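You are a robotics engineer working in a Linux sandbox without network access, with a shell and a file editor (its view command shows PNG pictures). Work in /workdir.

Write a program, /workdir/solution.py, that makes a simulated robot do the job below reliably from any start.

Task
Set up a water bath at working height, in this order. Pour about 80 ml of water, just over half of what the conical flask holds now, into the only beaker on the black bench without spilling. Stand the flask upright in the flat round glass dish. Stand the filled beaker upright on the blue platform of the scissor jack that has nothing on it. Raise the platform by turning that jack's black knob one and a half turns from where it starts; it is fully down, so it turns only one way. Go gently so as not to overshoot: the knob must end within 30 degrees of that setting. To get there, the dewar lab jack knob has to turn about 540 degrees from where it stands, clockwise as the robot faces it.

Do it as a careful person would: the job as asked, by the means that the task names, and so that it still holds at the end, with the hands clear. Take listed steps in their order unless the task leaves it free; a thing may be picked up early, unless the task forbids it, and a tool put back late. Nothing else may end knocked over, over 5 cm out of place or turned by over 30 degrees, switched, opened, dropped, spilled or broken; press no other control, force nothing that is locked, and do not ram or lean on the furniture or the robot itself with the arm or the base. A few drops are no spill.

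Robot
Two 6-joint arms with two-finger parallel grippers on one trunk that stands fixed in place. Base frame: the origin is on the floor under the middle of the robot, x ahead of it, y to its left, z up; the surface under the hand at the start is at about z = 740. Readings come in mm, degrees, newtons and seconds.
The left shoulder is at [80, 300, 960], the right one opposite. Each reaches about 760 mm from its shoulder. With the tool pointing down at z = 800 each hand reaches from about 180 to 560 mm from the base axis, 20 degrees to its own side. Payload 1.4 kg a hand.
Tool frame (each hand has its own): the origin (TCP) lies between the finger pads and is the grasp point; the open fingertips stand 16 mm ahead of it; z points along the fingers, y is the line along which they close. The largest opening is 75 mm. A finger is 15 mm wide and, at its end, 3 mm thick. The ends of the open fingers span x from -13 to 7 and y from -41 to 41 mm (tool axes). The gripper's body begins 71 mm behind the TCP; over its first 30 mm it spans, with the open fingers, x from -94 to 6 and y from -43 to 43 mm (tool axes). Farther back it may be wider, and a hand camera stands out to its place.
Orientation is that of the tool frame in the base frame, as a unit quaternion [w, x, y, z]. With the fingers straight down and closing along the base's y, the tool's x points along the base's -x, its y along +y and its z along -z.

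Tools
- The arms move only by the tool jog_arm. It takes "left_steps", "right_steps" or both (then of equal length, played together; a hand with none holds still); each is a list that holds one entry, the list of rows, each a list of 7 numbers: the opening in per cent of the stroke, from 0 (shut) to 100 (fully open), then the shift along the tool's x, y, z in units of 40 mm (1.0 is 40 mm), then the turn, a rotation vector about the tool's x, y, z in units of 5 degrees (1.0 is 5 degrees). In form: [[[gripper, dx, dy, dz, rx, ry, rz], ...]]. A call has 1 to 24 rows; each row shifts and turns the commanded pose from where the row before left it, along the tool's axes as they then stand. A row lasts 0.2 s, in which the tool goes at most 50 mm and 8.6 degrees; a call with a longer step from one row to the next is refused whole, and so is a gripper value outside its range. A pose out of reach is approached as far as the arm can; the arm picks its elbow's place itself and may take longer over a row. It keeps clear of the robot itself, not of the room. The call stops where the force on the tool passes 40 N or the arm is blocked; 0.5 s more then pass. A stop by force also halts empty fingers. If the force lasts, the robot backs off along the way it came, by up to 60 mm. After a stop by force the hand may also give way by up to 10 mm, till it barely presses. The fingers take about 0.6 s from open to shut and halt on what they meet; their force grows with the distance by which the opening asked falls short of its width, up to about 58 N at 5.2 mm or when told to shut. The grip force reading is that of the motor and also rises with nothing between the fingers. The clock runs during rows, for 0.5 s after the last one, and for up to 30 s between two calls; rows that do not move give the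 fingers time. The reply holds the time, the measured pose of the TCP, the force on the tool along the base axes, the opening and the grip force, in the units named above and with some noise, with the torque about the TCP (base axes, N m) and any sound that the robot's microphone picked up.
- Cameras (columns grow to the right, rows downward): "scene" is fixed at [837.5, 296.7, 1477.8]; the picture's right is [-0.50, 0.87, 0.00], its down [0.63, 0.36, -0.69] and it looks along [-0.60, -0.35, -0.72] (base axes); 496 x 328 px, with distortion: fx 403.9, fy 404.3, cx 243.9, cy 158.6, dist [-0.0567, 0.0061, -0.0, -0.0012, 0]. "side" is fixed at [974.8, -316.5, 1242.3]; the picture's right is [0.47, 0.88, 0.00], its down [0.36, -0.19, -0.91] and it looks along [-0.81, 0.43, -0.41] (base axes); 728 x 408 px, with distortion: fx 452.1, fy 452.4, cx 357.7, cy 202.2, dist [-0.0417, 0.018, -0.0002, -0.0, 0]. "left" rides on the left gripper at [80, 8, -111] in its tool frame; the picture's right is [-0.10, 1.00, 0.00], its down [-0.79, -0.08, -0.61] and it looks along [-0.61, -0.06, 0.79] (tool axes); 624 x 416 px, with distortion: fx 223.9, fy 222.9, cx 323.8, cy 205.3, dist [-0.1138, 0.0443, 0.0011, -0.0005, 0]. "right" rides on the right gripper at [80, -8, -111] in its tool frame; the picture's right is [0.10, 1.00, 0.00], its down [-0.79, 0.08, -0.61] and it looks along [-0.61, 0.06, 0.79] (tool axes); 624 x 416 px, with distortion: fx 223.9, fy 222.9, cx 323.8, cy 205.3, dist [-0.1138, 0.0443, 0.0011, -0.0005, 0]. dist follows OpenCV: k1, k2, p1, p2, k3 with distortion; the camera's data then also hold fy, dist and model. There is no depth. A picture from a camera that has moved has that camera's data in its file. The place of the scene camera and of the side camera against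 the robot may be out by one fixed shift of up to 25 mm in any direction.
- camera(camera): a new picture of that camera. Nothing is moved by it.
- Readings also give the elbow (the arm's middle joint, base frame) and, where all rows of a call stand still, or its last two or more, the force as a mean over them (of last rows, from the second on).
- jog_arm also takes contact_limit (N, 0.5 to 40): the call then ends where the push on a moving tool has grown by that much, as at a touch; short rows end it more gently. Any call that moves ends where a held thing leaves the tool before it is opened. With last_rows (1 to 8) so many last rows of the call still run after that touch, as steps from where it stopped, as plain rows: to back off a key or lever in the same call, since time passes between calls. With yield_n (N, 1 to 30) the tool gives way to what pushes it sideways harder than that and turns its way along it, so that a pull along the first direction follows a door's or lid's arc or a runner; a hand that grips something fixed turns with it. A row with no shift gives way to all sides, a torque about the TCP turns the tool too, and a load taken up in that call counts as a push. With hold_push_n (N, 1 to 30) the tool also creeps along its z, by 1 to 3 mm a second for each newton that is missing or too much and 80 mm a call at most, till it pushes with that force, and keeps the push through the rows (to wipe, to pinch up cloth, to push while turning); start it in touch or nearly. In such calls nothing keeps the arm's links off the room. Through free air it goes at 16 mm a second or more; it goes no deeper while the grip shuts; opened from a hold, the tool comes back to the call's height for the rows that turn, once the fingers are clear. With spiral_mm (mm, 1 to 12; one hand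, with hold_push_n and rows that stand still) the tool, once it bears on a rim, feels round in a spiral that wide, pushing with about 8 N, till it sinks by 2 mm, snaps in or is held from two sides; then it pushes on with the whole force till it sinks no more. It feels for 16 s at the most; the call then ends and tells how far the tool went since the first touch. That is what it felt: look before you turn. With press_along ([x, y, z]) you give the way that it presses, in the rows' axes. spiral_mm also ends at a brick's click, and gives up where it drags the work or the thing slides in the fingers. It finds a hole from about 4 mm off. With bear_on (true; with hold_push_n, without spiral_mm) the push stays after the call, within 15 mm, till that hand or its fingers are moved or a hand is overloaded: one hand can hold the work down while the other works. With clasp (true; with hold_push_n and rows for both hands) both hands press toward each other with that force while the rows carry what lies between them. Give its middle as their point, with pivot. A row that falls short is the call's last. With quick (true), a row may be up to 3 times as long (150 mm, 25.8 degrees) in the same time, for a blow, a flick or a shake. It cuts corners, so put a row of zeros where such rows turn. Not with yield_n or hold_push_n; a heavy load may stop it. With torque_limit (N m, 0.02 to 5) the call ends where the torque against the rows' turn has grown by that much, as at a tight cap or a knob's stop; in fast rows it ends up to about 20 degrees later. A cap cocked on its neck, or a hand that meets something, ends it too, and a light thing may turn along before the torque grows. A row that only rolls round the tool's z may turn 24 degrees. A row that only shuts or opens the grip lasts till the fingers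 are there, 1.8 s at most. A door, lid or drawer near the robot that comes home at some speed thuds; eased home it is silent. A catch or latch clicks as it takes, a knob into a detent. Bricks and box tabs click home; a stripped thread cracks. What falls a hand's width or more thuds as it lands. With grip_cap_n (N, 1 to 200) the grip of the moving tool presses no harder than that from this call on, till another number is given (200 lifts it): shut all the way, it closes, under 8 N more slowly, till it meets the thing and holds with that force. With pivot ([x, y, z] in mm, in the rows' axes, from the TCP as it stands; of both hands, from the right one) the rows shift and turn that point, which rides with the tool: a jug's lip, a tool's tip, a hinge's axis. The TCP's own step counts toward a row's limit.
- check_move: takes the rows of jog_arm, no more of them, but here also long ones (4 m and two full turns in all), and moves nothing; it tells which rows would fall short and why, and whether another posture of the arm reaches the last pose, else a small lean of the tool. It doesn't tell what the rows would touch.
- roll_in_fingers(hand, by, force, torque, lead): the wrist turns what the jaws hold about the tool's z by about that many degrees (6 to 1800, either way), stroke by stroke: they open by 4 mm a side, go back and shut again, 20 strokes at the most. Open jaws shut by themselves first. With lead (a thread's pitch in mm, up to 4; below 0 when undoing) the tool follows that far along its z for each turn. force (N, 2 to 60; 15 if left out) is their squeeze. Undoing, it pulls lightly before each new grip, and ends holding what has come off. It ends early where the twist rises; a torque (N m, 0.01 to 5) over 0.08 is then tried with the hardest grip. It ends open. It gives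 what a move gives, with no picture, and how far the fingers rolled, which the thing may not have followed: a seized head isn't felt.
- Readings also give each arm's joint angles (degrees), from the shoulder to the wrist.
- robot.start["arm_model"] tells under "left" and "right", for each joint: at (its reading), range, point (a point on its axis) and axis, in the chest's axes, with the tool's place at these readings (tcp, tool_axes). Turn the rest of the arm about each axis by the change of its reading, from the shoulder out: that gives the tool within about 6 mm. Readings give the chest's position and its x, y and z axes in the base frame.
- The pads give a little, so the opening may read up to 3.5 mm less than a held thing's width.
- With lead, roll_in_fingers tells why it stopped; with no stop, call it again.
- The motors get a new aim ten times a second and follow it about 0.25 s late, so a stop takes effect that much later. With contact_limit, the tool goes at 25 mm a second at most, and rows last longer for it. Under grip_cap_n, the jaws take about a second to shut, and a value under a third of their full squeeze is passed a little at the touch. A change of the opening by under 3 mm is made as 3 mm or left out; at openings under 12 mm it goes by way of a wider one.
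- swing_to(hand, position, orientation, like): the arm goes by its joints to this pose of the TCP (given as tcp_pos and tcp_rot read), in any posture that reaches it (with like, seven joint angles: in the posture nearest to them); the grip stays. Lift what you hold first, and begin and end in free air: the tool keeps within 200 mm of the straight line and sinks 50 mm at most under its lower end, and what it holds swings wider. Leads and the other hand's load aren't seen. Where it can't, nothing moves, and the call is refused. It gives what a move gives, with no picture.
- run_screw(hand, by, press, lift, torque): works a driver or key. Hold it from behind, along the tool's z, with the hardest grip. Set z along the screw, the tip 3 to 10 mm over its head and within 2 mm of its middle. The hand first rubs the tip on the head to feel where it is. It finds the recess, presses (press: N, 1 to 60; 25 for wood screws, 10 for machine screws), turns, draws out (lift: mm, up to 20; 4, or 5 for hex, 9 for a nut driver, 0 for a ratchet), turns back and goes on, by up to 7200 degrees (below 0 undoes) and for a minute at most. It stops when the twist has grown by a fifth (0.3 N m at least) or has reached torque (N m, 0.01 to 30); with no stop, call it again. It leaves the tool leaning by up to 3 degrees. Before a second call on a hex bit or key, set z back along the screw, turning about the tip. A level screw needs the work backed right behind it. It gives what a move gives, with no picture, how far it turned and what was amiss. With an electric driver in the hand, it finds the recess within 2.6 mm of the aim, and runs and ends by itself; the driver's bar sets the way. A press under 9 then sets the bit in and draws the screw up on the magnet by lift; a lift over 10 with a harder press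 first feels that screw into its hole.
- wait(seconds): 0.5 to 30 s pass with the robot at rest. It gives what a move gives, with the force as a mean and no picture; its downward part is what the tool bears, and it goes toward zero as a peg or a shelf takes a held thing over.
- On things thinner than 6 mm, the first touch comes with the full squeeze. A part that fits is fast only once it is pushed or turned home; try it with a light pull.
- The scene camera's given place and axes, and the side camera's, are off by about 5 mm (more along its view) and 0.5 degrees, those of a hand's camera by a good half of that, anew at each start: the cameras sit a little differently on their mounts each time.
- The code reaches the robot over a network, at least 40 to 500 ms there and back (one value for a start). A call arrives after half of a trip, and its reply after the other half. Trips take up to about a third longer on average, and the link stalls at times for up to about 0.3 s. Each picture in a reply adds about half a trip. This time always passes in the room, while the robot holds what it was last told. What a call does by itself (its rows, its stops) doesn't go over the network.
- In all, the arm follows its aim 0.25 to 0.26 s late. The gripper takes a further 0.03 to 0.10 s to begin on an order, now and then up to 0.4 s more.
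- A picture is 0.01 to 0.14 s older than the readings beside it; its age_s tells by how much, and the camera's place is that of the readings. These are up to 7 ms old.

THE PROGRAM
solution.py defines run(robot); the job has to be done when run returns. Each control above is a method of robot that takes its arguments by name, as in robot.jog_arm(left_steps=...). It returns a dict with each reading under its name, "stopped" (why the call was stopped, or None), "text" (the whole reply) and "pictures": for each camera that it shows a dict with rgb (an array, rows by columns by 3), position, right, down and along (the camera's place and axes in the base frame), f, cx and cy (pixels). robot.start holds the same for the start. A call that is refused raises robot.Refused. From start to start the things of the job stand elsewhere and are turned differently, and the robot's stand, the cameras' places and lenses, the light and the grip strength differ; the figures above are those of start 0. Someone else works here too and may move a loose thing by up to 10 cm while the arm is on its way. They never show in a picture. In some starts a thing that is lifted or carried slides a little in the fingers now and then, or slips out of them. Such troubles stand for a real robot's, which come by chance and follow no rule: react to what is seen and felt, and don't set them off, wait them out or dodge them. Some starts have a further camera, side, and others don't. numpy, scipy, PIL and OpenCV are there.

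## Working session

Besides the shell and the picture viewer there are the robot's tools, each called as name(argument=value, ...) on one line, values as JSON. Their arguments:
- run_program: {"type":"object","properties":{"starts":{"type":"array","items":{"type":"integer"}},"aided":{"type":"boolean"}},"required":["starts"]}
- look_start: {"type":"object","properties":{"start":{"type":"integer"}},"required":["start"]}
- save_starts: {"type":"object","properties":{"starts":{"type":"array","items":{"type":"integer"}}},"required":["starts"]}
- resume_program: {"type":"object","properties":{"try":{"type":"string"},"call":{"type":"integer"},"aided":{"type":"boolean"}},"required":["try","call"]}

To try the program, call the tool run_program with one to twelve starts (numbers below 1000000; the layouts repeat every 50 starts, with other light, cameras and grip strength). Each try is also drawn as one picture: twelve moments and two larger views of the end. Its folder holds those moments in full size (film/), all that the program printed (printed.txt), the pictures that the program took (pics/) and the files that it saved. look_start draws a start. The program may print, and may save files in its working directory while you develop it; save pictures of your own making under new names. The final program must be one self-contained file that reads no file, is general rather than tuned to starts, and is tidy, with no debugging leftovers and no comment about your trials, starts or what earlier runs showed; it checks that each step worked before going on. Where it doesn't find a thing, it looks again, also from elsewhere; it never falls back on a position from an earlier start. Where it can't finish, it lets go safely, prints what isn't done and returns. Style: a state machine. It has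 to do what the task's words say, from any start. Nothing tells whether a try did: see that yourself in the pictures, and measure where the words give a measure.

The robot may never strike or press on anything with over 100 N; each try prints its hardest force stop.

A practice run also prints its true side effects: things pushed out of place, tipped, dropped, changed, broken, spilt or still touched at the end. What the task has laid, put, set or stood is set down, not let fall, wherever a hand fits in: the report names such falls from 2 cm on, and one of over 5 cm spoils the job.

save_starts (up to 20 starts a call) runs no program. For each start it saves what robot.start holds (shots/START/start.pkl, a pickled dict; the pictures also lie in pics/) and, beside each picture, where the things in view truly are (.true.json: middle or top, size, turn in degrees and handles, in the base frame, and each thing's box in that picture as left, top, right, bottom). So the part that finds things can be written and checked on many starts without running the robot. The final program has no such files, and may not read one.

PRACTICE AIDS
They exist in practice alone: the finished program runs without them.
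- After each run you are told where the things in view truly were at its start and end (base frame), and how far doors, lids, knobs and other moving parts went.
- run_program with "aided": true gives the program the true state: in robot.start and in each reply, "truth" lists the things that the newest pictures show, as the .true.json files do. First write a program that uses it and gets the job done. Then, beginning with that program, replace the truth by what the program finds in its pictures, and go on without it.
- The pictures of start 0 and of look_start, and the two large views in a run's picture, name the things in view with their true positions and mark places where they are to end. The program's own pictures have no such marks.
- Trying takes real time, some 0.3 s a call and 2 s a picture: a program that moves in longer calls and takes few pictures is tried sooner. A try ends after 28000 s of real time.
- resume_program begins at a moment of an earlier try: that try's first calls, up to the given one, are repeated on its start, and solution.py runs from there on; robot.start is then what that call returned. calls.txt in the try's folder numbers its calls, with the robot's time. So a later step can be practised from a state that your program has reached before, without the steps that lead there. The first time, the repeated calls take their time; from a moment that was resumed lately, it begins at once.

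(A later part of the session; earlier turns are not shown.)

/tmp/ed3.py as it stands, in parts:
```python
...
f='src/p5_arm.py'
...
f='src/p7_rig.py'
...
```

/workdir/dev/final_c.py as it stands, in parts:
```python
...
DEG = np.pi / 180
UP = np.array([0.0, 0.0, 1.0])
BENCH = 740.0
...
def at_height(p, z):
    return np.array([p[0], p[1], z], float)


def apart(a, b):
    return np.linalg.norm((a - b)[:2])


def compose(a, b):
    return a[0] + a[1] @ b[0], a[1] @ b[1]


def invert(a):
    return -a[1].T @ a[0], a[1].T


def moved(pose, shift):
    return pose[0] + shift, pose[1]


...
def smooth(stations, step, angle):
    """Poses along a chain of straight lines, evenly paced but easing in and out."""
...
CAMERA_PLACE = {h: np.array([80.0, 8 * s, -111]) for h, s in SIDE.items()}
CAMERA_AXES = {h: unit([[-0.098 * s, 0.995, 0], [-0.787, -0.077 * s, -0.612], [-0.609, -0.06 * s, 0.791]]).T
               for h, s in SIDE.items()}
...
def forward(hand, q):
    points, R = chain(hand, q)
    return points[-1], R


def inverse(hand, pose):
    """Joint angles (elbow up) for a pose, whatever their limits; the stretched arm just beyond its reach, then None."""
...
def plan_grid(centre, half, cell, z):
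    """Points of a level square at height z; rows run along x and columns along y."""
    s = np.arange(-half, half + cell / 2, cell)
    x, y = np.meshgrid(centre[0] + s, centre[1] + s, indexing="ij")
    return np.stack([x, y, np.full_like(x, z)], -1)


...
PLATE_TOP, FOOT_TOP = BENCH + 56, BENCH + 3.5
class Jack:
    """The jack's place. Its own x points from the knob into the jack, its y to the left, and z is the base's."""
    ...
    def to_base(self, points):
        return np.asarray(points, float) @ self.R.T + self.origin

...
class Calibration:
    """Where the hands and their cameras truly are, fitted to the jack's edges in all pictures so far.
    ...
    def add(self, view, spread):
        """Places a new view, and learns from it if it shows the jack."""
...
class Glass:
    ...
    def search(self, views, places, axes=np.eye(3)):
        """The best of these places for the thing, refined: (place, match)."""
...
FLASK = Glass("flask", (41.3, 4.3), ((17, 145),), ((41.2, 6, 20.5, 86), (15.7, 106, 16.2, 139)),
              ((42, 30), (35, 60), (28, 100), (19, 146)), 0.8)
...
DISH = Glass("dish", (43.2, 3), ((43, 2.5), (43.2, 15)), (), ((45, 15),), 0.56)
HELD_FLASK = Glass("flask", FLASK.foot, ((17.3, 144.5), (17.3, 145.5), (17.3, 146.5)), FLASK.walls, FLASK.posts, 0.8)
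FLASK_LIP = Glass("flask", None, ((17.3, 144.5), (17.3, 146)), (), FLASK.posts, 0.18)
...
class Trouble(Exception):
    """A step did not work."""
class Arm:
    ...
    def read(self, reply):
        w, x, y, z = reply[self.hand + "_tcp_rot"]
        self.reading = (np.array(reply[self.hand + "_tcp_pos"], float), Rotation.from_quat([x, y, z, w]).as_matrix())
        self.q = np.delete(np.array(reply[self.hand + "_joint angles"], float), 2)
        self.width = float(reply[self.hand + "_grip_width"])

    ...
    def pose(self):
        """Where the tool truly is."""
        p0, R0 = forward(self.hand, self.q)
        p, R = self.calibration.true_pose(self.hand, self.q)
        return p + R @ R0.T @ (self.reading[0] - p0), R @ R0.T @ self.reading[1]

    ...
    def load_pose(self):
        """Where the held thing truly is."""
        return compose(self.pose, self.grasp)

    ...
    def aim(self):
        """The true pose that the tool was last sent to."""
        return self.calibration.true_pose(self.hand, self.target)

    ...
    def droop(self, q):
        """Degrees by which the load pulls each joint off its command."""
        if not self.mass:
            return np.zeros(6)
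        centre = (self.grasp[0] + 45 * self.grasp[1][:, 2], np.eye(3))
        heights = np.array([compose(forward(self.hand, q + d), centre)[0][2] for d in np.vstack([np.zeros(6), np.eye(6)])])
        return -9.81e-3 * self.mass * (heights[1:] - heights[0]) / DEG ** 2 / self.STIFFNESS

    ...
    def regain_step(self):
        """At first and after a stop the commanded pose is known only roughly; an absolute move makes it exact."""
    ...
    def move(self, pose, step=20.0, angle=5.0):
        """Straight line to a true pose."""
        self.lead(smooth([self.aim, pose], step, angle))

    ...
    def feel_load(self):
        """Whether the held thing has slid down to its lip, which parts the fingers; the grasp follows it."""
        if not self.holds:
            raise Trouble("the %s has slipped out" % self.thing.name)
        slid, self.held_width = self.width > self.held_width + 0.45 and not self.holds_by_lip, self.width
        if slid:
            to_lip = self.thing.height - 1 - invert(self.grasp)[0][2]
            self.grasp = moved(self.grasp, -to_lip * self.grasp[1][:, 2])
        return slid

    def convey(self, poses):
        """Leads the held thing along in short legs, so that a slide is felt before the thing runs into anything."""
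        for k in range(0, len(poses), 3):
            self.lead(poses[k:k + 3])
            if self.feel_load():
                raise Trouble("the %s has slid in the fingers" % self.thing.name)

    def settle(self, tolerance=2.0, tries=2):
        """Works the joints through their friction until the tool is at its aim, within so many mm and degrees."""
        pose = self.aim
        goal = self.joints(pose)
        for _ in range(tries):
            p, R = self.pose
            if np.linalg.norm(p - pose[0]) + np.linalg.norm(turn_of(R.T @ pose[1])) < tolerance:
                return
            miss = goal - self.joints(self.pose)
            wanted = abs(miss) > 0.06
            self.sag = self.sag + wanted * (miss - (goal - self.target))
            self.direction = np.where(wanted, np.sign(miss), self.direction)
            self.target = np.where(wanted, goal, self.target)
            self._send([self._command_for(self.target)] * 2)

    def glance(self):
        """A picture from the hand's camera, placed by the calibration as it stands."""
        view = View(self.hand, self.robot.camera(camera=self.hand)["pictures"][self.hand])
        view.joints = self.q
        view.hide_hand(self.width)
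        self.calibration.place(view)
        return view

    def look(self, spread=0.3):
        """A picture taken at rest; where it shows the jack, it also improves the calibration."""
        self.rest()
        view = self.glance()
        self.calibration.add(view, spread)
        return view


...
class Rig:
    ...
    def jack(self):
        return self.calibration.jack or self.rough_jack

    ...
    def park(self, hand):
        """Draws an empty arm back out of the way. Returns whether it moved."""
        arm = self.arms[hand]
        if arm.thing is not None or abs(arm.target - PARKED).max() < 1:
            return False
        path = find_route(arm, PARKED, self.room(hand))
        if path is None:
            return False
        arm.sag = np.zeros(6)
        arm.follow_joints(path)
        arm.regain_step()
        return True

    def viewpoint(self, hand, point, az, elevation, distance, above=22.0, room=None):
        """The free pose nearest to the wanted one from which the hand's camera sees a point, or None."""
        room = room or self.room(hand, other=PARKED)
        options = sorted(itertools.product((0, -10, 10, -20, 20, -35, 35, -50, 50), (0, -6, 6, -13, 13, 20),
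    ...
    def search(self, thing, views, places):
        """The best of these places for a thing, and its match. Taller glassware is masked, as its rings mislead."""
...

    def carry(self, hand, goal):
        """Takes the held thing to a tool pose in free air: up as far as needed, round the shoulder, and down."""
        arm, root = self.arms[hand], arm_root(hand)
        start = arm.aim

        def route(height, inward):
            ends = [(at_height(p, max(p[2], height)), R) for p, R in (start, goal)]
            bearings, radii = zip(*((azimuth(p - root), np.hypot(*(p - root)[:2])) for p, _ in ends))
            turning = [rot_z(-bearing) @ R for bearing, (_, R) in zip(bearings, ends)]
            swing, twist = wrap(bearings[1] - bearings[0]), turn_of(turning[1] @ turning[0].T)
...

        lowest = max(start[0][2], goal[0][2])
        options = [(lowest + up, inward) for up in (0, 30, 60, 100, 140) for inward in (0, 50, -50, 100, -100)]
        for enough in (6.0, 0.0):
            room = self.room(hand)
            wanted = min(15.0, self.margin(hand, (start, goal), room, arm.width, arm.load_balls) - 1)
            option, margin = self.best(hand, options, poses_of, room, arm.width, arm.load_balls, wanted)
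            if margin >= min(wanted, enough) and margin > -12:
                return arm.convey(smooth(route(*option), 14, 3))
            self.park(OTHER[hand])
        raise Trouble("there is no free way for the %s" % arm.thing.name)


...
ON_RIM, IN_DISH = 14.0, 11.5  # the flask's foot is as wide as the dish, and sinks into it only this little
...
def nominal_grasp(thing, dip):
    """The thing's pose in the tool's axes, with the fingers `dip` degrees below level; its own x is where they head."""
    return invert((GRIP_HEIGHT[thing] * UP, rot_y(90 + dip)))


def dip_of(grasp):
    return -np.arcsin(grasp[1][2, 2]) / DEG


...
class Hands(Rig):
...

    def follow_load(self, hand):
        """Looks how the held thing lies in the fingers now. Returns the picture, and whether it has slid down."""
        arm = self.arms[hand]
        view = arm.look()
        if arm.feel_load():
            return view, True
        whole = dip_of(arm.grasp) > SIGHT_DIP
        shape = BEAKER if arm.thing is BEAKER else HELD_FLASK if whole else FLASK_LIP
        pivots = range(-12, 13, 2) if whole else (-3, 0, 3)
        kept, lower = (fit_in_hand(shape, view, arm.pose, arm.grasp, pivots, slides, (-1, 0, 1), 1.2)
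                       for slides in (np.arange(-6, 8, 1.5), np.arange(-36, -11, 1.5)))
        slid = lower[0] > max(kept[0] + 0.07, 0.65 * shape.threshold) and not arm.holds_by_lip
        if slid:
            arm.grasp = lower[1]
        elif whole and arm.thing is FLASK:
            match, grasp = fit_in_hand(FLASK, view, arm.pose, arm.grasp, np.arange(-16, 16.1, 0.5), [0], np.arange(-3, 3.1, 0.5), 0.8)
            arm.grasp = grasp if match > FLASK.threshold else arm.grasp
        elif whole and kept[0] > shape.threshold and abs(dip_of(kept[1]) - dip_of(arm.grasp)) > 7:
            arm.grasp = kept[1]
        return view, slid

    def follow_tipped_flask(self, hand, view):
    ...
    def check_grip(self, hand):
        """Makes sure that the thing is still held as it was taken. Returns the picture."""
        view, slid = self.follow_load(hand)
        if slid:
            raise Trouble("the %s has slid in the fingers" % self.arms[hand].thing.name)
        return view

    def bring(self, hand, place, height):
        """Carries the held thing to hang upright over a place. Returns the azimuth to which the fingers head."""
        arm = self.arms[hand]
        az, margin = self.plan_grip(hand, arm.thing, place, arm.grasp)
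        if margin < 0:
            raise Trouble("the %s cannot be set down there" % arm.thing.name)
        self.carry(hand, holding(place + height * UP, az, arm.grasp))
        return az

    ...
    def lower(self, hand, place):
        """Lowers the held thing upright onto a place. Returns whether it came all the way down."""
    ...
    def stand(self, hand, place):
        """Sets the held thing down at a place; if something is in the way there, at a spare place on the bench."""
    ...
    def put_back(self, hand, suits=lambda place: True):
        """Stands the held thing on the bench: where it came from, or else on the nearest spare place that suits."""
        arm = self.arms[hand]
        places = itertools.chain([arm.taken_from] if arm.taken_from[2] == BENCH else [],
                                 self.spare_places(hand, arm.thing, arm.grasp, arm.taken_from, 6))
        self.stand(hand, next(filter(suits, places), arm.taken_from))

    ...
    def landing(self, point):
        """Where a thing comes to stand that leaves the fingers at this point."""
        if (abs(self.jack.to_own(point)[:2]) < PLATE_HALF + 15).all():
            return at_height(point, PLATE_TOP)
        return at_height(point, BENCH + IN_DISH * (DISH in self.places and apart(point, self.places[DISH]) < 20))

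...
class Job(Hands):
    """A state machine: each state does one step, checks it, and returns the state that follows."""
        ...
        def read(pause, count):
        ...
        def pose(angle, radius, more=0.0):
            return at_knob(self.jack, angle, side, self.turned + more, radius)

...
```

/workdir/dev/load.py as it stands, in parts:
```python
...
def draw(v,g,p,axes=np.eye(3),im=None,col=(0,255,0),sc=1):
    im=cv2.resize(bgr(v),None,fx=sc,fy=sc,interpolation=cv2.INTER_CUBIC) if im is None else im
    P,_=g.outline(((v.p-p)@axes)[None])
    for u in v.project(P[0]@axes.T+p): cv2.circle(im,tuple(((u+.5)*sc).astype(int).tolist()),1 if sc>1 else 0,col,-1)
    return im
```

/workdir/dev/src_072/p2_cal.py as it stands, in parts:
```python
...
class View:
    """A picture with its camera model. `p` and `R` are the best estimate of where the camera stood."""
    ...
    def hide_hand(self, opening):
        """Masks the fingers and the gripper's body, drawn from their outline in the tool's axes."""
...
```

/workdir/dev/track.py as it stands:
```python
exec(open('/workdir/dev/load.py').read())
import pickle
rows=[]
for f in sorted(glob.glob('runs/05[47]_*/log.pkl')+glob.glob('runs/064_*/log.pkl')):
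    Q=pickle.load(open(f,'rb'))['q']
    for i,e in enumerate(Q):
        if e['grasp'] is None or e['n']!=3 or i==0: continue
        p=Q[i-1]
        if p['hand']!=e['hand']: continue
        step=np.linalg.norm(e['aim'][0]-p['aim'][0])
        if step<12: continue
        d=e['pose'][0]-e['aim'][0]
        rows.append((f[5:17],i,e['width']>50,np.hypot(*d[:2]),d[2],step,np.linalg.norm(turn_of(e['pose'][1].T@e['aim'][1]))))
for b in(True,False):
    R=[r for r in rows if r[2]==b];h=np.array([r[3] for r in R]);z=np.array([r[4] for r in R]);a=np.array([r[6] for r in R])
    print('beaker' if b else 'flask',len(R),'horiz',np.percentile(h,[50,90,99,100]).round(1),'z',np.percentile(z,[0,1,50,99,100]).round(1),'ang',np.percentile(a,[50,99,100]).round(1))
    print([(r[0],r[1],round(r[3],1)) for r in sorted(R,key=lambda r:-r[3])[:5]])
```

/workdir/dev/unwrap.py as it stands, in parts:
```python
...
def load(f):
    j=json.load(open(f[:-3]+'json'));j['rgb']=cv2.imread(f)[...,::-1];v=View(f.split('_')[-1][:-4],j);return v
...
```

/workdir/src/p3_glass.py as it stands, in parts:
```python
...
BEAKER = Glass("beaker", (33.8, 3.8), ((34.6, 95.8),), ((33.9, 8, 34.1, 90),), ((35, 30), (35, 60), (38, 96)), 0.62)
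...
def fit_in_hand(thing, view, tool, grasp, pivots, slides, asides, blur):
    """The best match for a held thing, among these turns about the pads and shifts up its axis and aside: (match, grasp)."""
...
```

```bash
cd /workdir && sed -n '/^class Room/,/^def /p' src/p6_plan.py | head -90; grep -n "^PLATE_HALF\|^BENCH\|^CAMERA_" src/*.py; cat dev/load.py
```

```text
class Room:
    """Free space: above the bench, off the robot, the jack, the glassware and the clutter round the work area."""

    def __init__(self, jack, posts=(), other_arm=None, ceiling_of_unknown=None):
        self.jack, self.posts, self.other_arm, self.unknown = jack, list(posts), other_arm, ceiling_of_unknown

    def hides(self, eye, point):
        """Whether the robot's body, or a tall thing that stands elsewhere, is in the way of a look at a point."""
        share = np.linspace(0, 1, 15)
        line = eye + (point - eye) * share[:, None]
        tall = [post for post in self.posts if apart(post[0], point) > 75 and post[2] > point[2] + 50]
        return (np.min([box_gap(line, *SHOULDER_PLATE)] + [post_gap(line, *post) for post in tall], axis=0) < 42 * share).any()

    def gaps(self, balls, bench=True):
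        p, own = balls[:, :3], self.jack.to_own(balls[:, :3])
        gaps = [p[:, 2] - BENCH * bench,
                box_gap(p, *SHOULDER_PLATE),
                post_gap(p, np.array([-40.0, 0]), 40, 2000),
                box_gap(own, (*-PLATE_HALF, 0), (*PLATE_HALF, PLATE_TOP)),
                box_gap(own, (-128, -28, 0), (0, 28, PLATE_TOP)),
                box_gap(own, (139, 124, 0), (900, 900, 905)), box_gap(own, (60, 360, 0), (900, 900, 818)) - 27,
                box_gap(own, (115, -900, 0), (900, -280, 935)), box_gap(own, (0, -900, 0), (900, -325, 785)),
                box_gap(own, (-120, -900, 0), (900, -570, 960))]
        gaps += [post_gap(p, *post) for post in self.posts]
        if self.unknown is not None:
            gaps.append(box_gap(own, (-250, -900, 0), (900, 900, self.unknown)))
        gaps = np.min(gaps, axis=0) - balls[:, 3]
        return gaps if self.other_arm is None else np.minimum(gaps, self.arm_gaps(balls))

    def arm_gaps(self, balls):
        apart = np.linalg.norm(balls[:, None, :3] - self.other_arm[None, :, :3], axis=2) - self.other_arm[:, 3]
        return apart.min(1) - balls[:, 3] - 15

    def clearance(self, arm, q, opening=75.0, load=None):
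        """Least gap, in mm, between the room and the arm with the balls that it carries (tool axes)."""
        balls = arm_balls(arm, q, opening)
        carried = balls[:0] if load is None else balls_at(load, arm.calibration.true_pose(arm.hand, q))
        outer = np.vstack([balls[:22], carried])
        return min(self.gaps(np.vstack([balls, carried])).min(),
                   (post_gap(outer[:, :3], arm_root(arm.hand), 62, 1010) - outer[:, 3]).min())


def joint_line(hand, a, b, step=30.0, angle=7.0):
src/p1_geom.py:19:BENCH = 740.0
src/p1_geom.py:120:CAMERA_PLACE = {h: np.array([80.0, 8 * s, -111]) for h, s in SIDE.items()}
src/p1_geom.py:121:CAMERA_AXES = {h: unit([[-0.098 * s, 0.995, 0], [-0.787, -0.077 * s, -0.612], [-0.609, -0.06 * s, 0.791]]).T
src/p2_cal.py:107:PLATE_HALF = np.array([91.5, 98.4])
src/p6_plan.py:6:BENCH_EDGE, PAPERS = -238.0, 117.0  # along the jack's x; the bench is bare between them
import sys,pickle,json,glob,os,time
sys.path.insert(0,'/workdir')
from mont import mont
for f in sorted(glob.glob('/workdir/src/p*.py')): exec(compile(open(f).read(),f,'exec'))
np.set_printoptions(precision=2,suppress=True,linewidth=170)
def start_truth(s):
    T={}
    for f in glob.glob(f'/workdir/shots/{s%50}/pics/*.true.json'):
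        for t in json.load(open(f))['things']: T.setdefault(t['name'],t)
    return T
def bgr(v,g=.7): return (255*(v.rgb[:,:,::-1]/255.)**g).astype(np.uint8)
def logs(run):
    if isinstance(run,int): run=os.path.basename(glob.glob(f'/workdir/runs/{run:03d}_*')[0])
    D=pickle.load(open(f'/workdir/runs/{run}/log.pkl','rb'))
    L=D if isinstance(D,list) else D['views']
    for l in L:
        v=View.__new__(View);v.__dict__.update(l['v']);l['v']=v
        if v.rgb.ndim<3: v.rgb=cv2.imdecode(v.rgb,1);v.free=np.unpackbits(v.free).reshape(v.rgb.shape[:2])>0
    if isinstance(D,list): return L
    D['jack']=Jack(*D['jack']);D['start']=int(run.split('start')[1]);return D
def tru(s,jack):
    T=start_truth(s);J=T['dewar lab jack top'];tj=Jack(J['top'][0],J['top'][1],J['yaw']+90)
    return {k:at_height(jack.to_base(tj.to_own(np.array(T[n]['centre'])+(2*heading(T[n]['yaw']) if k=='beaker' else 0))),BENCH) for k,n in (('flask','conical flask'),('beaker','lab beaker'),('dish','petri dish'))}
def rect(v,o,ex,ey,xr,yr,sc,g=.7):
    X,Y=np.meshgrid(np.arange(*xr,1/sc),np.arange(yr[1],yr[0],-1/sc));uv=v.project(o+X[...,None]*ex+Y[...,None]*ey).astype(np.float32)
    im=cv2.remap(bgr(v,g),uv[...,0],uv[...,1],cv2.INTER_CUBIC)
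    for x in range(int(np.ceil(xr[0]/10))*10,int(xr[1]),10): cv2.line(im,(int((x-xr[0])*sc),0),(int((x-xr[0])*sc),12),(0,255,0));cv2.putText(im,str(x),(int((x-xr[0])*sc)-8,24),0,.35,(0,255,0))
    for y in range(int(np.ceil(yr[0]/10))*10,int(yr[1]),10): cv2.line(im,(0,int((yr[1]-y)*sc)),(12,int((yr[1]-y)*sc)),(0,255,0));cv2.putText(im,str(y),(14,int((yr[1]-y)*sc)+4),0,.35,(0,255,0))
    return im
GL={'flask':FLASK,'beaker':BEAKER,'dish':DISH}
def tru_at(D,l):
    T=start_truth(D['start']);J=T['dewar lab jack top'];tj=Jack(J['top'][0],J['top'][1],J['yaw']+90);o=tru(D['start'],D['jack'])
    for r in D['q']:
        if r['t']>l['t']: break
        for t in r['truth'] or []:
            for k,n in (('flask','conical flask'),('beaker','lab beaker'),('dish','petri dish')):
                if t['name']==n: o[k]=D['jack'].to_base(tj.to_own(np.array(t['centre'])+(2*heading(t['yaw']) if k=='beaker' else 0)))-UP*{'flask':72.4,'beaker':47.4,'dish':7}[k]
    return o
def draw(v,g,p,axes=np.eye(3),im=None,col=(0,255,0),sc=1):
    im=cv2.resize(bgr(v),None,fx=sc,fy=sc,interpolation=cv2.INTER_CUBIC) if im is None else im
    P,_=g.outline(((v.p-p)@axes)[None])
    for u in v.project(P[0]@axes.T+p): cv2.circle(im,tuple(((u+.5)*sc).astype(int).tolist()),1 if sc>1 else 0,col,-1)
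    return im
```

```bash
cd /workdir && cat > dev/inhand.py <<'EOF'
exec(open('/workdir/dev/load.py').read())
def pic(f):
    j=json.load(open(f[:-3]+'json'));j['rgb']=cv2.imread(f)[...,::-1];h=f.split('_')[-1][:-4];v=View(h,j);v.hide_hand(69)
    R=v.R@np.linalg.inv(CAMERA_AXES[h]);u,_,w=np.linalg.svd(R);R=u@w
    return v,(v.p-R@CAMERA_PLACE[h],R)
def scan(v,tool,grasp,pivots,slides,asides=(-1,0,1)):
    m,g=fit_in_hand(BEAKER,v,tool,grasp,pivots,slides,asides,1.2)
    return round(m,2),round(dip_of(g)-dip_of(grasp)),round(invert(g)[0][2]-invert(grasp)[0][2],1),g
if __name__=='__main__':
    ims=[]
    for f in('557','567'):
        v,tool=pic('runs/076_start233/pics/%s_left.png'%f);g=nominal_grasp(BEAKER,35)
        print(f,'dip',-np.arcsin(tool[1][2,2])/DEG)
        for name,a in(('kept',(range(-12,13,2),np.arange(-6,8,1.5))),('lower',(range(-12,13,2),np.arange(-36,-11,1.5))),('deep',(range(-12,13,2),np.arange(-48,-11,1.5))),('wide',(range(-45,46,3),np.arange(-48,-11,1.5))),('wider',(range(-45,46,3),np.arange(-56,-11,1.5),range(-6,7,2)))):
            r=scan(v,tool,g,*a);print(' ',name,r[:3],r[3][0])
        ims.append(draw(v,BEAKER,*compose(tool,r[3] if f=='567' else g)))
    cv2.imwrite('/tmp/a.png',np.hstack(ims))
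EOF
python3 dev/inhand.py; grep -n "def hide_hand" -A16 src/p2_cal.py
```

```text
557 dip 30.692665359530146
  kept (0.98, 2, np.float64(1.5)) [41.13  0.   30.99]
  lower (0.23, -10, np.float64(19.5)) [62.99  1.   29.37]
  deep (0.23, -10, np.float64(19.5)) [62.99  1.   29.37]
  wide (0.41, 39, np.float64(21.0)) [19.57  1.   68.25]
  wider (0.54, 45, np.float64(27.5)) [13.46  6.   76.32]
567 dip 32.708207641717706
  kept (0.22, 12, np.float64(1.5)) [35.12 -1.   37.66]
  lower (0.35, -10, np.float64(36.0)) [77.94  1.   36.35]
  deep (0.48, -12, np.float64(46.5)) [88.83 -1.   37.71]
  wide (0.48, -12, np.float64(46.5)) [88.83 -1.   37.71]
  wider (0.51, 0, np.float64(39.5)) [73.31  4.   51.34]
59:    def hide_hand(self, opening):
60-        """Masks the fingers and the gripper's body, drawn from their outline in the tool's axes."""
61-        local = copy.copy(self)
62-        local.p, local.R = CAMERA_PLACE[self.name], CAMERA_AXES[self.name]
63-        g = opening / 2
64-        parts = [[(x, s * y, z) for x, y, z in ((8, g, 17), (-14, g, 17), (8, g + 4, 17), (8, g, -70),
65-                                               (8, g + 31, -56), (8, g + 31, -70), (-45, g, -56), (-45, g + 31, -56))]
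66-                 for s in (1, -1)]
67-        parts.append([(x, y, z) for x in (-60, -5) for y in (-50, 50) for z in (-60, -130)])
68-        for part in parts:
69-            corners = np.array(part, float)
70-            mix = np.linspace(0, 1, 7)[:, None, None, None]
71-            self.hide(local.project((corners[:, None] * mix + corners[None] * (1 - mix)).reshape(-1, 3)))
72-
73-    def layer(self, name):
74-        if name not in self.layers:
75-            rgb = cv2.GaussianBlur(self.rgb.astype(np.float32), (0, 0), 0.7)
```

View /tmp/a.png

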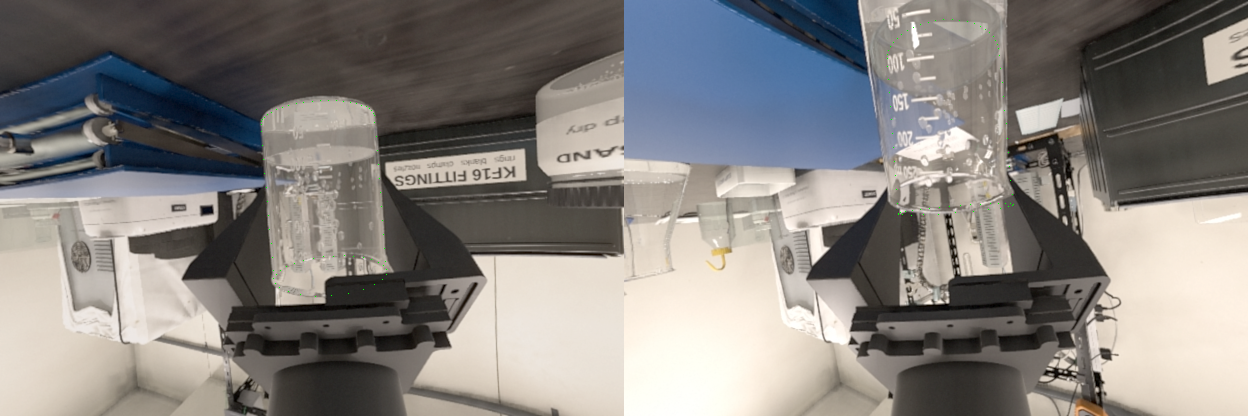

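```bash
cd /workdir && cat > dev/inhand2.py <<'EOF'
exec(open('/workdir/dev/inhand.py').read().split("if __name__")[0])
out=[]
for f in sorted(glob.glob('runs/04[3-6]_*/log.pkl')+glob.glob('runs/05[47]_*/log.pkl')+glob.glob('runs/064_*/log.pkl')):
    D=pickle.load(open(f,'rb'))
    for i,l in enumerate(D['views']):
        if l.get('thing')!='beaker': continue
        v=View.__new__(View);v.__dict__.update(l['v']);v.rgb=cv2.imdecode(v.rgb,1);v.free=np.unpackbits(v.free).reshape(v.rgb.shape[:2])>0
        g=l['grasp'];h=invert(g)[0][2]
        if h>60: g=moved(g,(h-50)*g[1][:,2])
        k=scan(v,l['pose'],g,range(-12,13,2),np.arange(-6,8,1.5));lo=scan(v,l['pose'],g,range(-12,13,2),np.arange(-47,-11,1.5))
        out.append((k[0],lo[0],lo[1],float(lo[2]),f[5:17],i,round(dip_of(g)),round(float(h)),l['width'],round(l['pose'][0][2])))
print(len(out),'kept pct',np.percentile([o[0] for o in out],[0,5,10,25,50]))
for o in sorted(out)[:22]: print(o)
print('highest lower among good',sorted(((o[1],o[0]) for o in out if o[0]>.6),reverse=True)[:6])
EOF
time python3 dev/inhand2.py
```

```text
166 kept pct [0.28 0.77 0.82 0.88 0.94]
(0.28, 0.96, 0, 26.0, '044_start149', 15, 35, 51, 69.5, 819)
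(0.3, 0.83, -2, 18.5, '054_start173', 15, 35, 50, 69.9, 818)
(0.32, 1.17, -6, 30.5, '054_start168', 75, 34, 51, 71.2, 820)
(0.37, 1.12, -4, 32.0, '044_start109', 81, 34, 50, 68.2, 821)
(0.65, 0.08, -6, 47.0, '046_start163', 87, 41, 48, 67.9, 869)
(0.69, -0.0, -8, 45.5, '054_start164', 55, 35, 50, 68.8, 872)
(0.73, 0.07, -6, 17.0, '043_start140', 61, 28, 52, 67.7, 875)
(0.74, 0.16, 12, 39.5, '045_start100', 16, 35, 50, 70.8, 816)
(0.77, 0.22, -2, 39.5, '054_start173', 25, 35, 49, 69.2, 816)
(0.78, 0.08, 0, 47.0, '054_start165', 16, 35, 50, 67.3, 817)
(0.79, 0.21, 12, 20.0, '054_start170', 16, 35, 50, 69.1, 816)
(0.8, 0.11, -6, 42.5, '044_start107', 89, 35, 50, 68.0, 864)
(0.81, 0.17, 10, 45.5, '044_start149', 25, 35, 50, 68.6, 817)
(0.81, 0.19, 0, 47.0, '044_start104', 62, 35, 50, 67.7, 871)
(0.81, 0.3, 12, 12.5, '064_start139', 108, 35, 50, 68.3, 871)
(0.82, 0.07, -6, 45.5, '046_start165', 16, 35, 50, 67.3, 817)
(0.82, 0.09, 0, 47.0, '057_start185', 77, 35, 51, 69.3, 873)
(0.82, 0.27, -12, 17.0, '057_start182', 16, 35, 48, 67.3, 816)
(0.82, 0.28, -10, 17.0, '057_start182', 15, 35, 48, 67.3, 817)
(0.82, 0.34, 12, 14.0, '054_start170', 15, 35, 50, 69.1, 818)
(0.83, 0.07, -8, 44.0, '057_start182', 61, 35, 49, 67.5, 869)
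(0.83, 0.16, -6, 17.0, '045_start150', 65, 35, 50, 69.2, 869)
highest lower among good [(0.41, 0.98), (0.35, 1.09), (0.34, 1.09), (0.34, 0.82), (0.33, 0.99), (0.31, 0.96)]
real	0m16.680s
user	0m14.855s
sys	0m1.296s
```

```bash
cd /workdir && python3 - <<'EOF'
def sub(p,a,b):
    s=open(p).read();assert s.count(a)==1,(p,a,s.count(a));open(p,'w').write(s.replace(a,b))
# convey leaves Arm
s=open('src/p5_arm.py').read();i=s.index('    def convey(');j=s.index('    def settle(');open('src/p5_arm.py','w').write(s[:i]+s[j:])
# carry moves from Rig to Hands
s=open('src/p7_rig.py').read();i=s.index('\n    def carry(');carry=s[i:];open('src/p7_rig.py','w').write(s[:i])
carry=carry.replace('return arm.convey(smooth(route(*option), 14, 3))','return self.convey(hand, smooth(route(*option), 14, 3))')
convey='''
    def convey(self, hand, poses):
        """Leads the held thing along in short legs, so that a slide or a bump is noticed before it does harm.

        The flask's thick lip parts the fingers when it slides; the beaker has to be watched.
        """
        arm = self.arms[hand]
        for k in range(0, len(poses), 3):
            arm.lead(poses[k:k + 3])
            bumped = apart(arm.pose[0], arm.aim[0]) > 10
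            if bumped:
                arm.lead(poses[max(k - 3, 0):k + 2][::-1])
            slid = self.follow_load(hand, arm.glance()) if arm.thing is BEAKER else arm.feel_load()
            if slid or bumped:
                raise Trouble("the %s has %s" % (arm.thing.name, "slid in the fingers" if slid else "run into something"))
'''
p='src/p8_hands.py'
sub(p,'\n    def bring(',convey+carry+'\n    def bring(')
sub(p,'''    def follow_load(self, hand):
        """Looks how the held thing lies in the fingers now. Returns the picture, and whether it has slid down."""
        arm = self.arms[hand]
        view = arm.look()
        if arm.feel_load():
            return view, True
''','''    def follow_load(self, hand, view):
        """Tells from a picture how the held thing lies in the fingers now. Returns whether it has slid down."""
        arm = self.arms[hand]
        if arm.feel_load():
            return True
''')
sub(p,'''        shape = BEAKER if arm.thing is BEAKER else HELD_FLASK if whole else FLASK_LIP
''','''        shape = BEAKER if arm.thing is BEAKER else HELD_FLASK if whole else FLASK_LIP
        farthest, least = (48, 0.0) if arm.thing is BEAKER else (36, 0.65 * shape.threshold)
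''')
sub(p,"np.arange(-36, -11, 1.5)))","np.arange(-farthest, -11, 1.5)))")
sub(p,"slid = lower[0] > max(kept[0] + 0.07, 0.65 * shape.threshold) and","slid = lower[0] > max(kept[0] + 0.07, least) and")
sub(p,"        return view, slid\n","        return slid\n")
sub(p,'''        view, slid = self.follow_load(hand)
        if slid:
''','''        view = self.arms[hand].look()
        if self.follow_load(hand, view):
''')
sub(p,"            self.follow_load(hand)\n","            self.follow_load(hand, arm.look())\n")
sub(p,'''            arm.regain_step()
            return self.put_back(hand)
''','''            arm.regain_step()
            foot = arm.load_pose[0]
            if self.landing(foot)[2] == PLATE_TOP and foot[2] < PLATE_TOP + 15:
                arm.move(moved(arm.aim, (PLATE_TOP + 20 - foot[2]) * UP), 8)
            return self.put_back(hand)
''')
EOF
./build.sh && diff dev/final_c.py solution.py | grep -c '^[<>]'; grep -n "follow_load\|convey" src/*.py dev/trace.py dev/log.py dev/dry.py; tail -c 300 src/p7_rig.py
cat > dev/recal.py <<'EOF'
exec(open('/workdir/dev/inhand.py').read().split("if __name__")[0])
F=sorted((f for f in glob.glob('runs/076_start233/pics/*.png') if '/000_' not in f),key=lambda f:int(f.split('/')[-1].split('_')[0]))
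cal=Calibration(Jack(530,0,0))
def load(f):
    v,tool=pic(f);v.joints=inverse(v.name,tool);return v,tool
for f in F[:6]+['runs/076_start233/pics/545_left.png']:
    v,tool=load(f);n=len(cal.views);cal.add(v,1.3 if sum(w.name==v.name for w in cal.views)<2 else .5);print(f[-13:],len(cal.views)-n)
place,m=BEAKER.search([v],plan_grid((500,175,BENCH),60,3.0,BENCH).reshape(-1,3));print(place,m,cal.jack.origin,cal.jack.yaw)
open('/tmp/state.py','w').write('STATE = %r\n'%dict(errors={h:e.tolist() for h,e in cal.errors.items()},jack=[*cal.jack.origin[:2].tolist(),float(cal.jack.yaw)],beaker=place.tolist()))
EOF
python3 dev/recal.py
cat > dev/e20.py <<'EOF'


def run(robot):
    job = Job(robot); cal = job.calibration; arm = job.arms['left']; w = arm.width; F = robot.start['left_gripper_force']
    cal.jack = Jack(*STATE['jack']); cal.errors = {h: np.array(e) for h, e in STATE['errors'].items()}
    print('width', w, 'force', F, 'tcp', arm.pose[0].round())
    job.places = {t: cal.jack.to_base([-79, -363, BENCH + z]) for t, z in ((FLASK, IN_DISH), (DISH, 0))}
    job.open_steps = job.open_steps[2:3]; job.poured = 78.0
    arm.thing, arm.grasp, arm.taken_from, arm.held_width, arm.mass = BEAKER, nominal_grasp(BEAKER, 35), np.array(STATE['beaker']), w, 0.17
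    arm.opening = (w - (F + 8.2) / 11.1) / 0.75
    arm.command = forward('left', arm.q - arm.droop(arm.q)); arm.regain_step()
    follow, blind = job.follow_load, [BLIND]
    def watched(hand, view):
        a = job.arms[hand]
        slid = False if blind[0] and len(lags) == 0 else follow(hand, view)
        print(' look', a.pose[0].round(), 'w', a.width, 'dip', round(dip_of(a.grasp)), 'h', round(invert(a.grasp)[0][2]), slid)
        return slid
    lags, lead = [], arm.lead
    def led(poses):
        lead(poses); lag = apart(arm.pose[0], arm.aim[0])
        if lag > 10: lags.append(lag); print(' lag', round(lag, 1))
    arm.lead, job.follow_load = led, watched
    def first():
        job.stand('left', at_height(cal.jack.origin, PLATE_TOP)); return job.check_beaker
    job.prepare = first; job.MOST_TROUBLES = 4
    job.run()
EOF
cat > dev/e20.sh <<'EOF'
#!/bin/bash
cd /workdir; (cat src/p[1-9]*.py /tmp/state.py; echo "BLIND = $1"; cat dev/e20.py) > solution.py; python3 -m py_compile solution.py
EOF
chmod +x dev/e20.sh; dev/e20.sh False
```

```text
105
src/p8_hands.py:123:    def follow_load(self, hand, view):
src/p8_hands.py:158:        if self.follow_load(hand, view):
src/p8_hands.py:162:    def convey(self, hand, poses):
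src/p8_hands.py:173:            slid = self.follow_load(hand, arm.glance()) if arm.thing is BEAKER else arm.feel_load()
src/p8_hands.py:203:                return self.convey(hand, smooth(route(*option), 14, 3))
src/p8_hands.py:235:            self.follow_load(hand, arm.look())
."""
        best = (None, -20.0)
        for option in options:
            margin = self.margin(hand, poses_of(option), room, opening, load, best[1])
            if margin > best[1]:
                best = (option, margin)
            if margin >= plenty:
                break
        return best
011_right.png 1
015_right.png 1
019_right.png 1
/024_left.png 1
/028_left.png 1
/032_left.png 1
/545_left.png 1
[501.25 173.75 740.  ] 1.0035446738347589 [526.75  -6.11   0.  ] -0.10046553879476874
```

resume_program(try="076_start233", call=508, aided=true)

```text
start 233: the program ran to its end; ended at 770 s after 7 calls; force stops 0; side effects: beaker a is still touched; picture: runs/077_start233/film.png
truly, at the start (base frame, mm): conical flask middle [572.0, -223.0, 812.0], turned 100.0 degrees; lab beaker middle [523.0, 170.0, 787.0], turned -107.0 degrees; petri dish middle [448.0, -360.0, 747.0], turned -29.0 degrees; dewar lab jack top top [530.0, 0.0, 796.0], turned -90.0 degrees; dewar lab jack knob middle [433.0, 0.0, 768.0], turned to -0.0 degrees (shut 0.0, open 5040.0); lid middle [590.0, 360.0, 829.0], turned -90.0 degrees; silica sand jar middle [590.0, 360.0, 786.0], turned -90.0 degrees; wiping cloth middle [407.0, 478.0, 741.0], its own corners [[284.0, 604.0, 741.0], [280.0, 365.0, 741.0], [521.0, 358.0, 741.0], [526.0, 597.0, 741.0]], 100% lying open; lid middle [590.0, 440.0, 829.0], turned -90.0 degrees; soapy water tray middle [578.0, -400.0, 761.0],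 turned -90.0 degrees; silica gel jar middle [590.0, 440.0, 786.0], turned -90.0 degrees; front organiser lid middle [697.0, 277.0, 896.0], turned to -0.0 degrees (shut 0.0, open 100.0); lab thermometer middle [310.0, -550.0, 745.0], turned -90.0 degrees; dewar lab jack thrust collar middle [440.0, 0.0, 768.0], slid to -0.0 (shut -2.0, open 70.0); marker pen middle [380.0, -600.0, 749.0], turned -90.0 degrees; dewar lab jack lower inner arm middle [486.0, 0.0, 764.0], turned to -0.0 degrees (shut -2.0, open 62.0)
truly, at the end (base frame, mm): conical flask middle [451.0, -363.0, 824.0], turned 86.0 degrees; lab beaker middle [515.0, 135.0, 820.0], turned -90.0 degrees; petri dish middle [451.0, -363.0, 747.0], turned -31.0 degrees; dewar lab jack top top [530.0, 0.0, 796.0], turned -90.0 degrees; dewar lab jack knob middle [433.0, 0.0, 768.0], turned to -0.0 degrees (shut 0.0, open 5040.0); dewar lab jack platform middle [530.0, 0.0, 793.0], slid to -0.0 (shut 0.0, open 126.0); dewar lab jack upper outer arm middle [562.0, 0.0, 779.0], turned to -0.0 degrees (shut -2.0, open 62.0); dewar lab jack lower inner arm middle [486.0, 0.0, 764.0], turned to -0.0 degrees (shut -2.0, open 62.0); dewar lab jack lower outer arm middle [574.0, 0.0, 764.0], turned to -0.0 degrees (shut -2.0, open 62.0); dewar lab jack middle [530.0, 0.0, 748.0], turned -90.0 degrees; dewar lab jack thrust collar middle [441.0, 0.0, 768.0], slid to -0.0 (shut -2.0, open 70.0); front organiser lid middle [697.0, 277.0, 896.0], turned to -0.0 degrees (shut 0.0, open 100.0); lid middle [590.0, 360.0, 829.0], turned -90.0 degrees; silica sand jar middle [590.0, 360.0, 786.0], turned -90.0 degrees; second organiser lid middle [754.0, 277.0, 896.0], turned to -0.0 degrees (shut 0.0, open 100.0); black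 parts organiser middle [823.0, 277.0, 820.0], turned -90.0 degrees
truly, parts that move: dewar lab jack knob turns from 0 (shut) to 5040 (open) degrees: -0 at the start, -0 to -0 on the way, -0 at the end; front organiser lid turns from 0 (shut) to 100 (open) degrees: -0 at the start, -0 to -0 on the way, -0 at the end; dewar lab jack thrust collar slides from -2 (shut) to 70 (open) mm: -0 at the start, -0 to -0 on the way, -0 at the end; dewar lab jack lower inner arm turns from -2 (shut) to 62 (open) degrees: -0 at the start, -0 to -0 on the way, -0 at the end; second organiser lid turns from 0 (shut) to 100 (open) degrees: -0 at the start, -0 to -0 on the way, -0 at the end; dewar lab jack platform slides from 0 (shut) to 126 (open) mm: -0 at the start, -0 to -0 on the way, -0 at the end; dewar lab jack upper outer arm turns from -2 (shut) to 62 (open) degrees: -0 at the start, -0 to -0 on the way, -0 at the end; dewar lab jack lower outer arm turns from -2 (shut) to 62 (open) degrees: -0 at the start, -0 to -0 on the way, -0 at the end
width 69.5 force 23.0 tcp [511. 130. 870.]
Trouble: the beaker cannot be set down there
Trouble: the beaker cannot be set down there
Trouble: the beaker cannot be set down there
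Trouble: the beaker cannot be set down there
Trouble: the beaker cannot be set down there
Not done: standing the beaker on the jack
```

```bash
cd /workdir && cat dev/e20.sh && cat dev/e20.py && wc -l src/*.py && cat build.sh
```

```text
#!/bin/bash
cd /workdir; (cat src/p[1-9]*.py /tmp/state.py; echo "BLIND = $1"; cat dev/e20.py) > solution.py; python3 -m py_compile solution.py


def run(robot):
    job = Job(robot); cal = job.calibration; arm = job.arms['left']; w = arm.width; F = robot.start['left_gripper_force']
    cal.jack = Jack(*STATE['jack']); cal.errors = {h: np.array(e) for h, e in STATE['errors'].items()}
    print('width', w, 'force', F, 'tcp', arm.pose[0].round())
    job.places = {t: cal.jack.to_base([-79, -363, BENCH + z]) for t, z in ((FLASK, IN_DISH), (DISH, 0))}
    job.open_steps = job.open_steps[2:3]; job.poured = 78.0
    arm.thing, arm.grasp, arm.taken_from, arm.held_width, arm.mass = BEAKER, nominal_grasp(BEAKER, 35), np.array(STATE['beaker']), w, 0.17
    arm.opening = (w - (F + 8.2) / 11.1) / 0.75
    arm.command = forward('left', arm.q - arm.droop(arm.q)); arm.regain_step()
    follow, blind = job.follow_load, [BLIND]
    def watched(hand, view):
        a = job.arms[hand]
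        slid = False if blind[0] and len(lags) == 0 else follow(hand, view)
        print(' look', a.pose[0].round(), 'w', a.width, 'dip', round(dip_of(a.grasp)), 'h', round(invert(a.grasp)[0][2]), slid)
        return slid
    lags, lead = [], arm.lead
    def led(poses):
        lead(poses); lag = apart(arm.pose[0], arm.aim[0])
        if lag > 10: lags.append(lag); print(' lag', round(lag, 1))
    arm.lead, job.follow_load = led, watched
    def first():
        job.stand('left', at_height(cal.jack.origin, PLATE_TOP)); return job.check_beaker
    job.prepare = first; job.MOST_TROUBLES = 4
    job.run()
  172 src/p1_geom.py
  296 src/p2_cal.py
  147 src/p3_glass.py
   26 src/p4_knob.py
  189 src/p5_arm.py
  126 src/p6_plan.py
  235 src/p7_rig.py
  291 src/p8_hands.py
  473 src/p9_job.py
 1955 total
#!/bin/bash
# build.sh [experiment]   (no arg = final; 'log' = full job with logging)
cd /workdir
if [ -n "$1" ]; then cat src/p[1-9]*.py dev/devlib.py dev/trace.py dev/$1.py > solution.py; else cat src/p*.py > solution.py; fi
python3 -m py_compile solution.py
```

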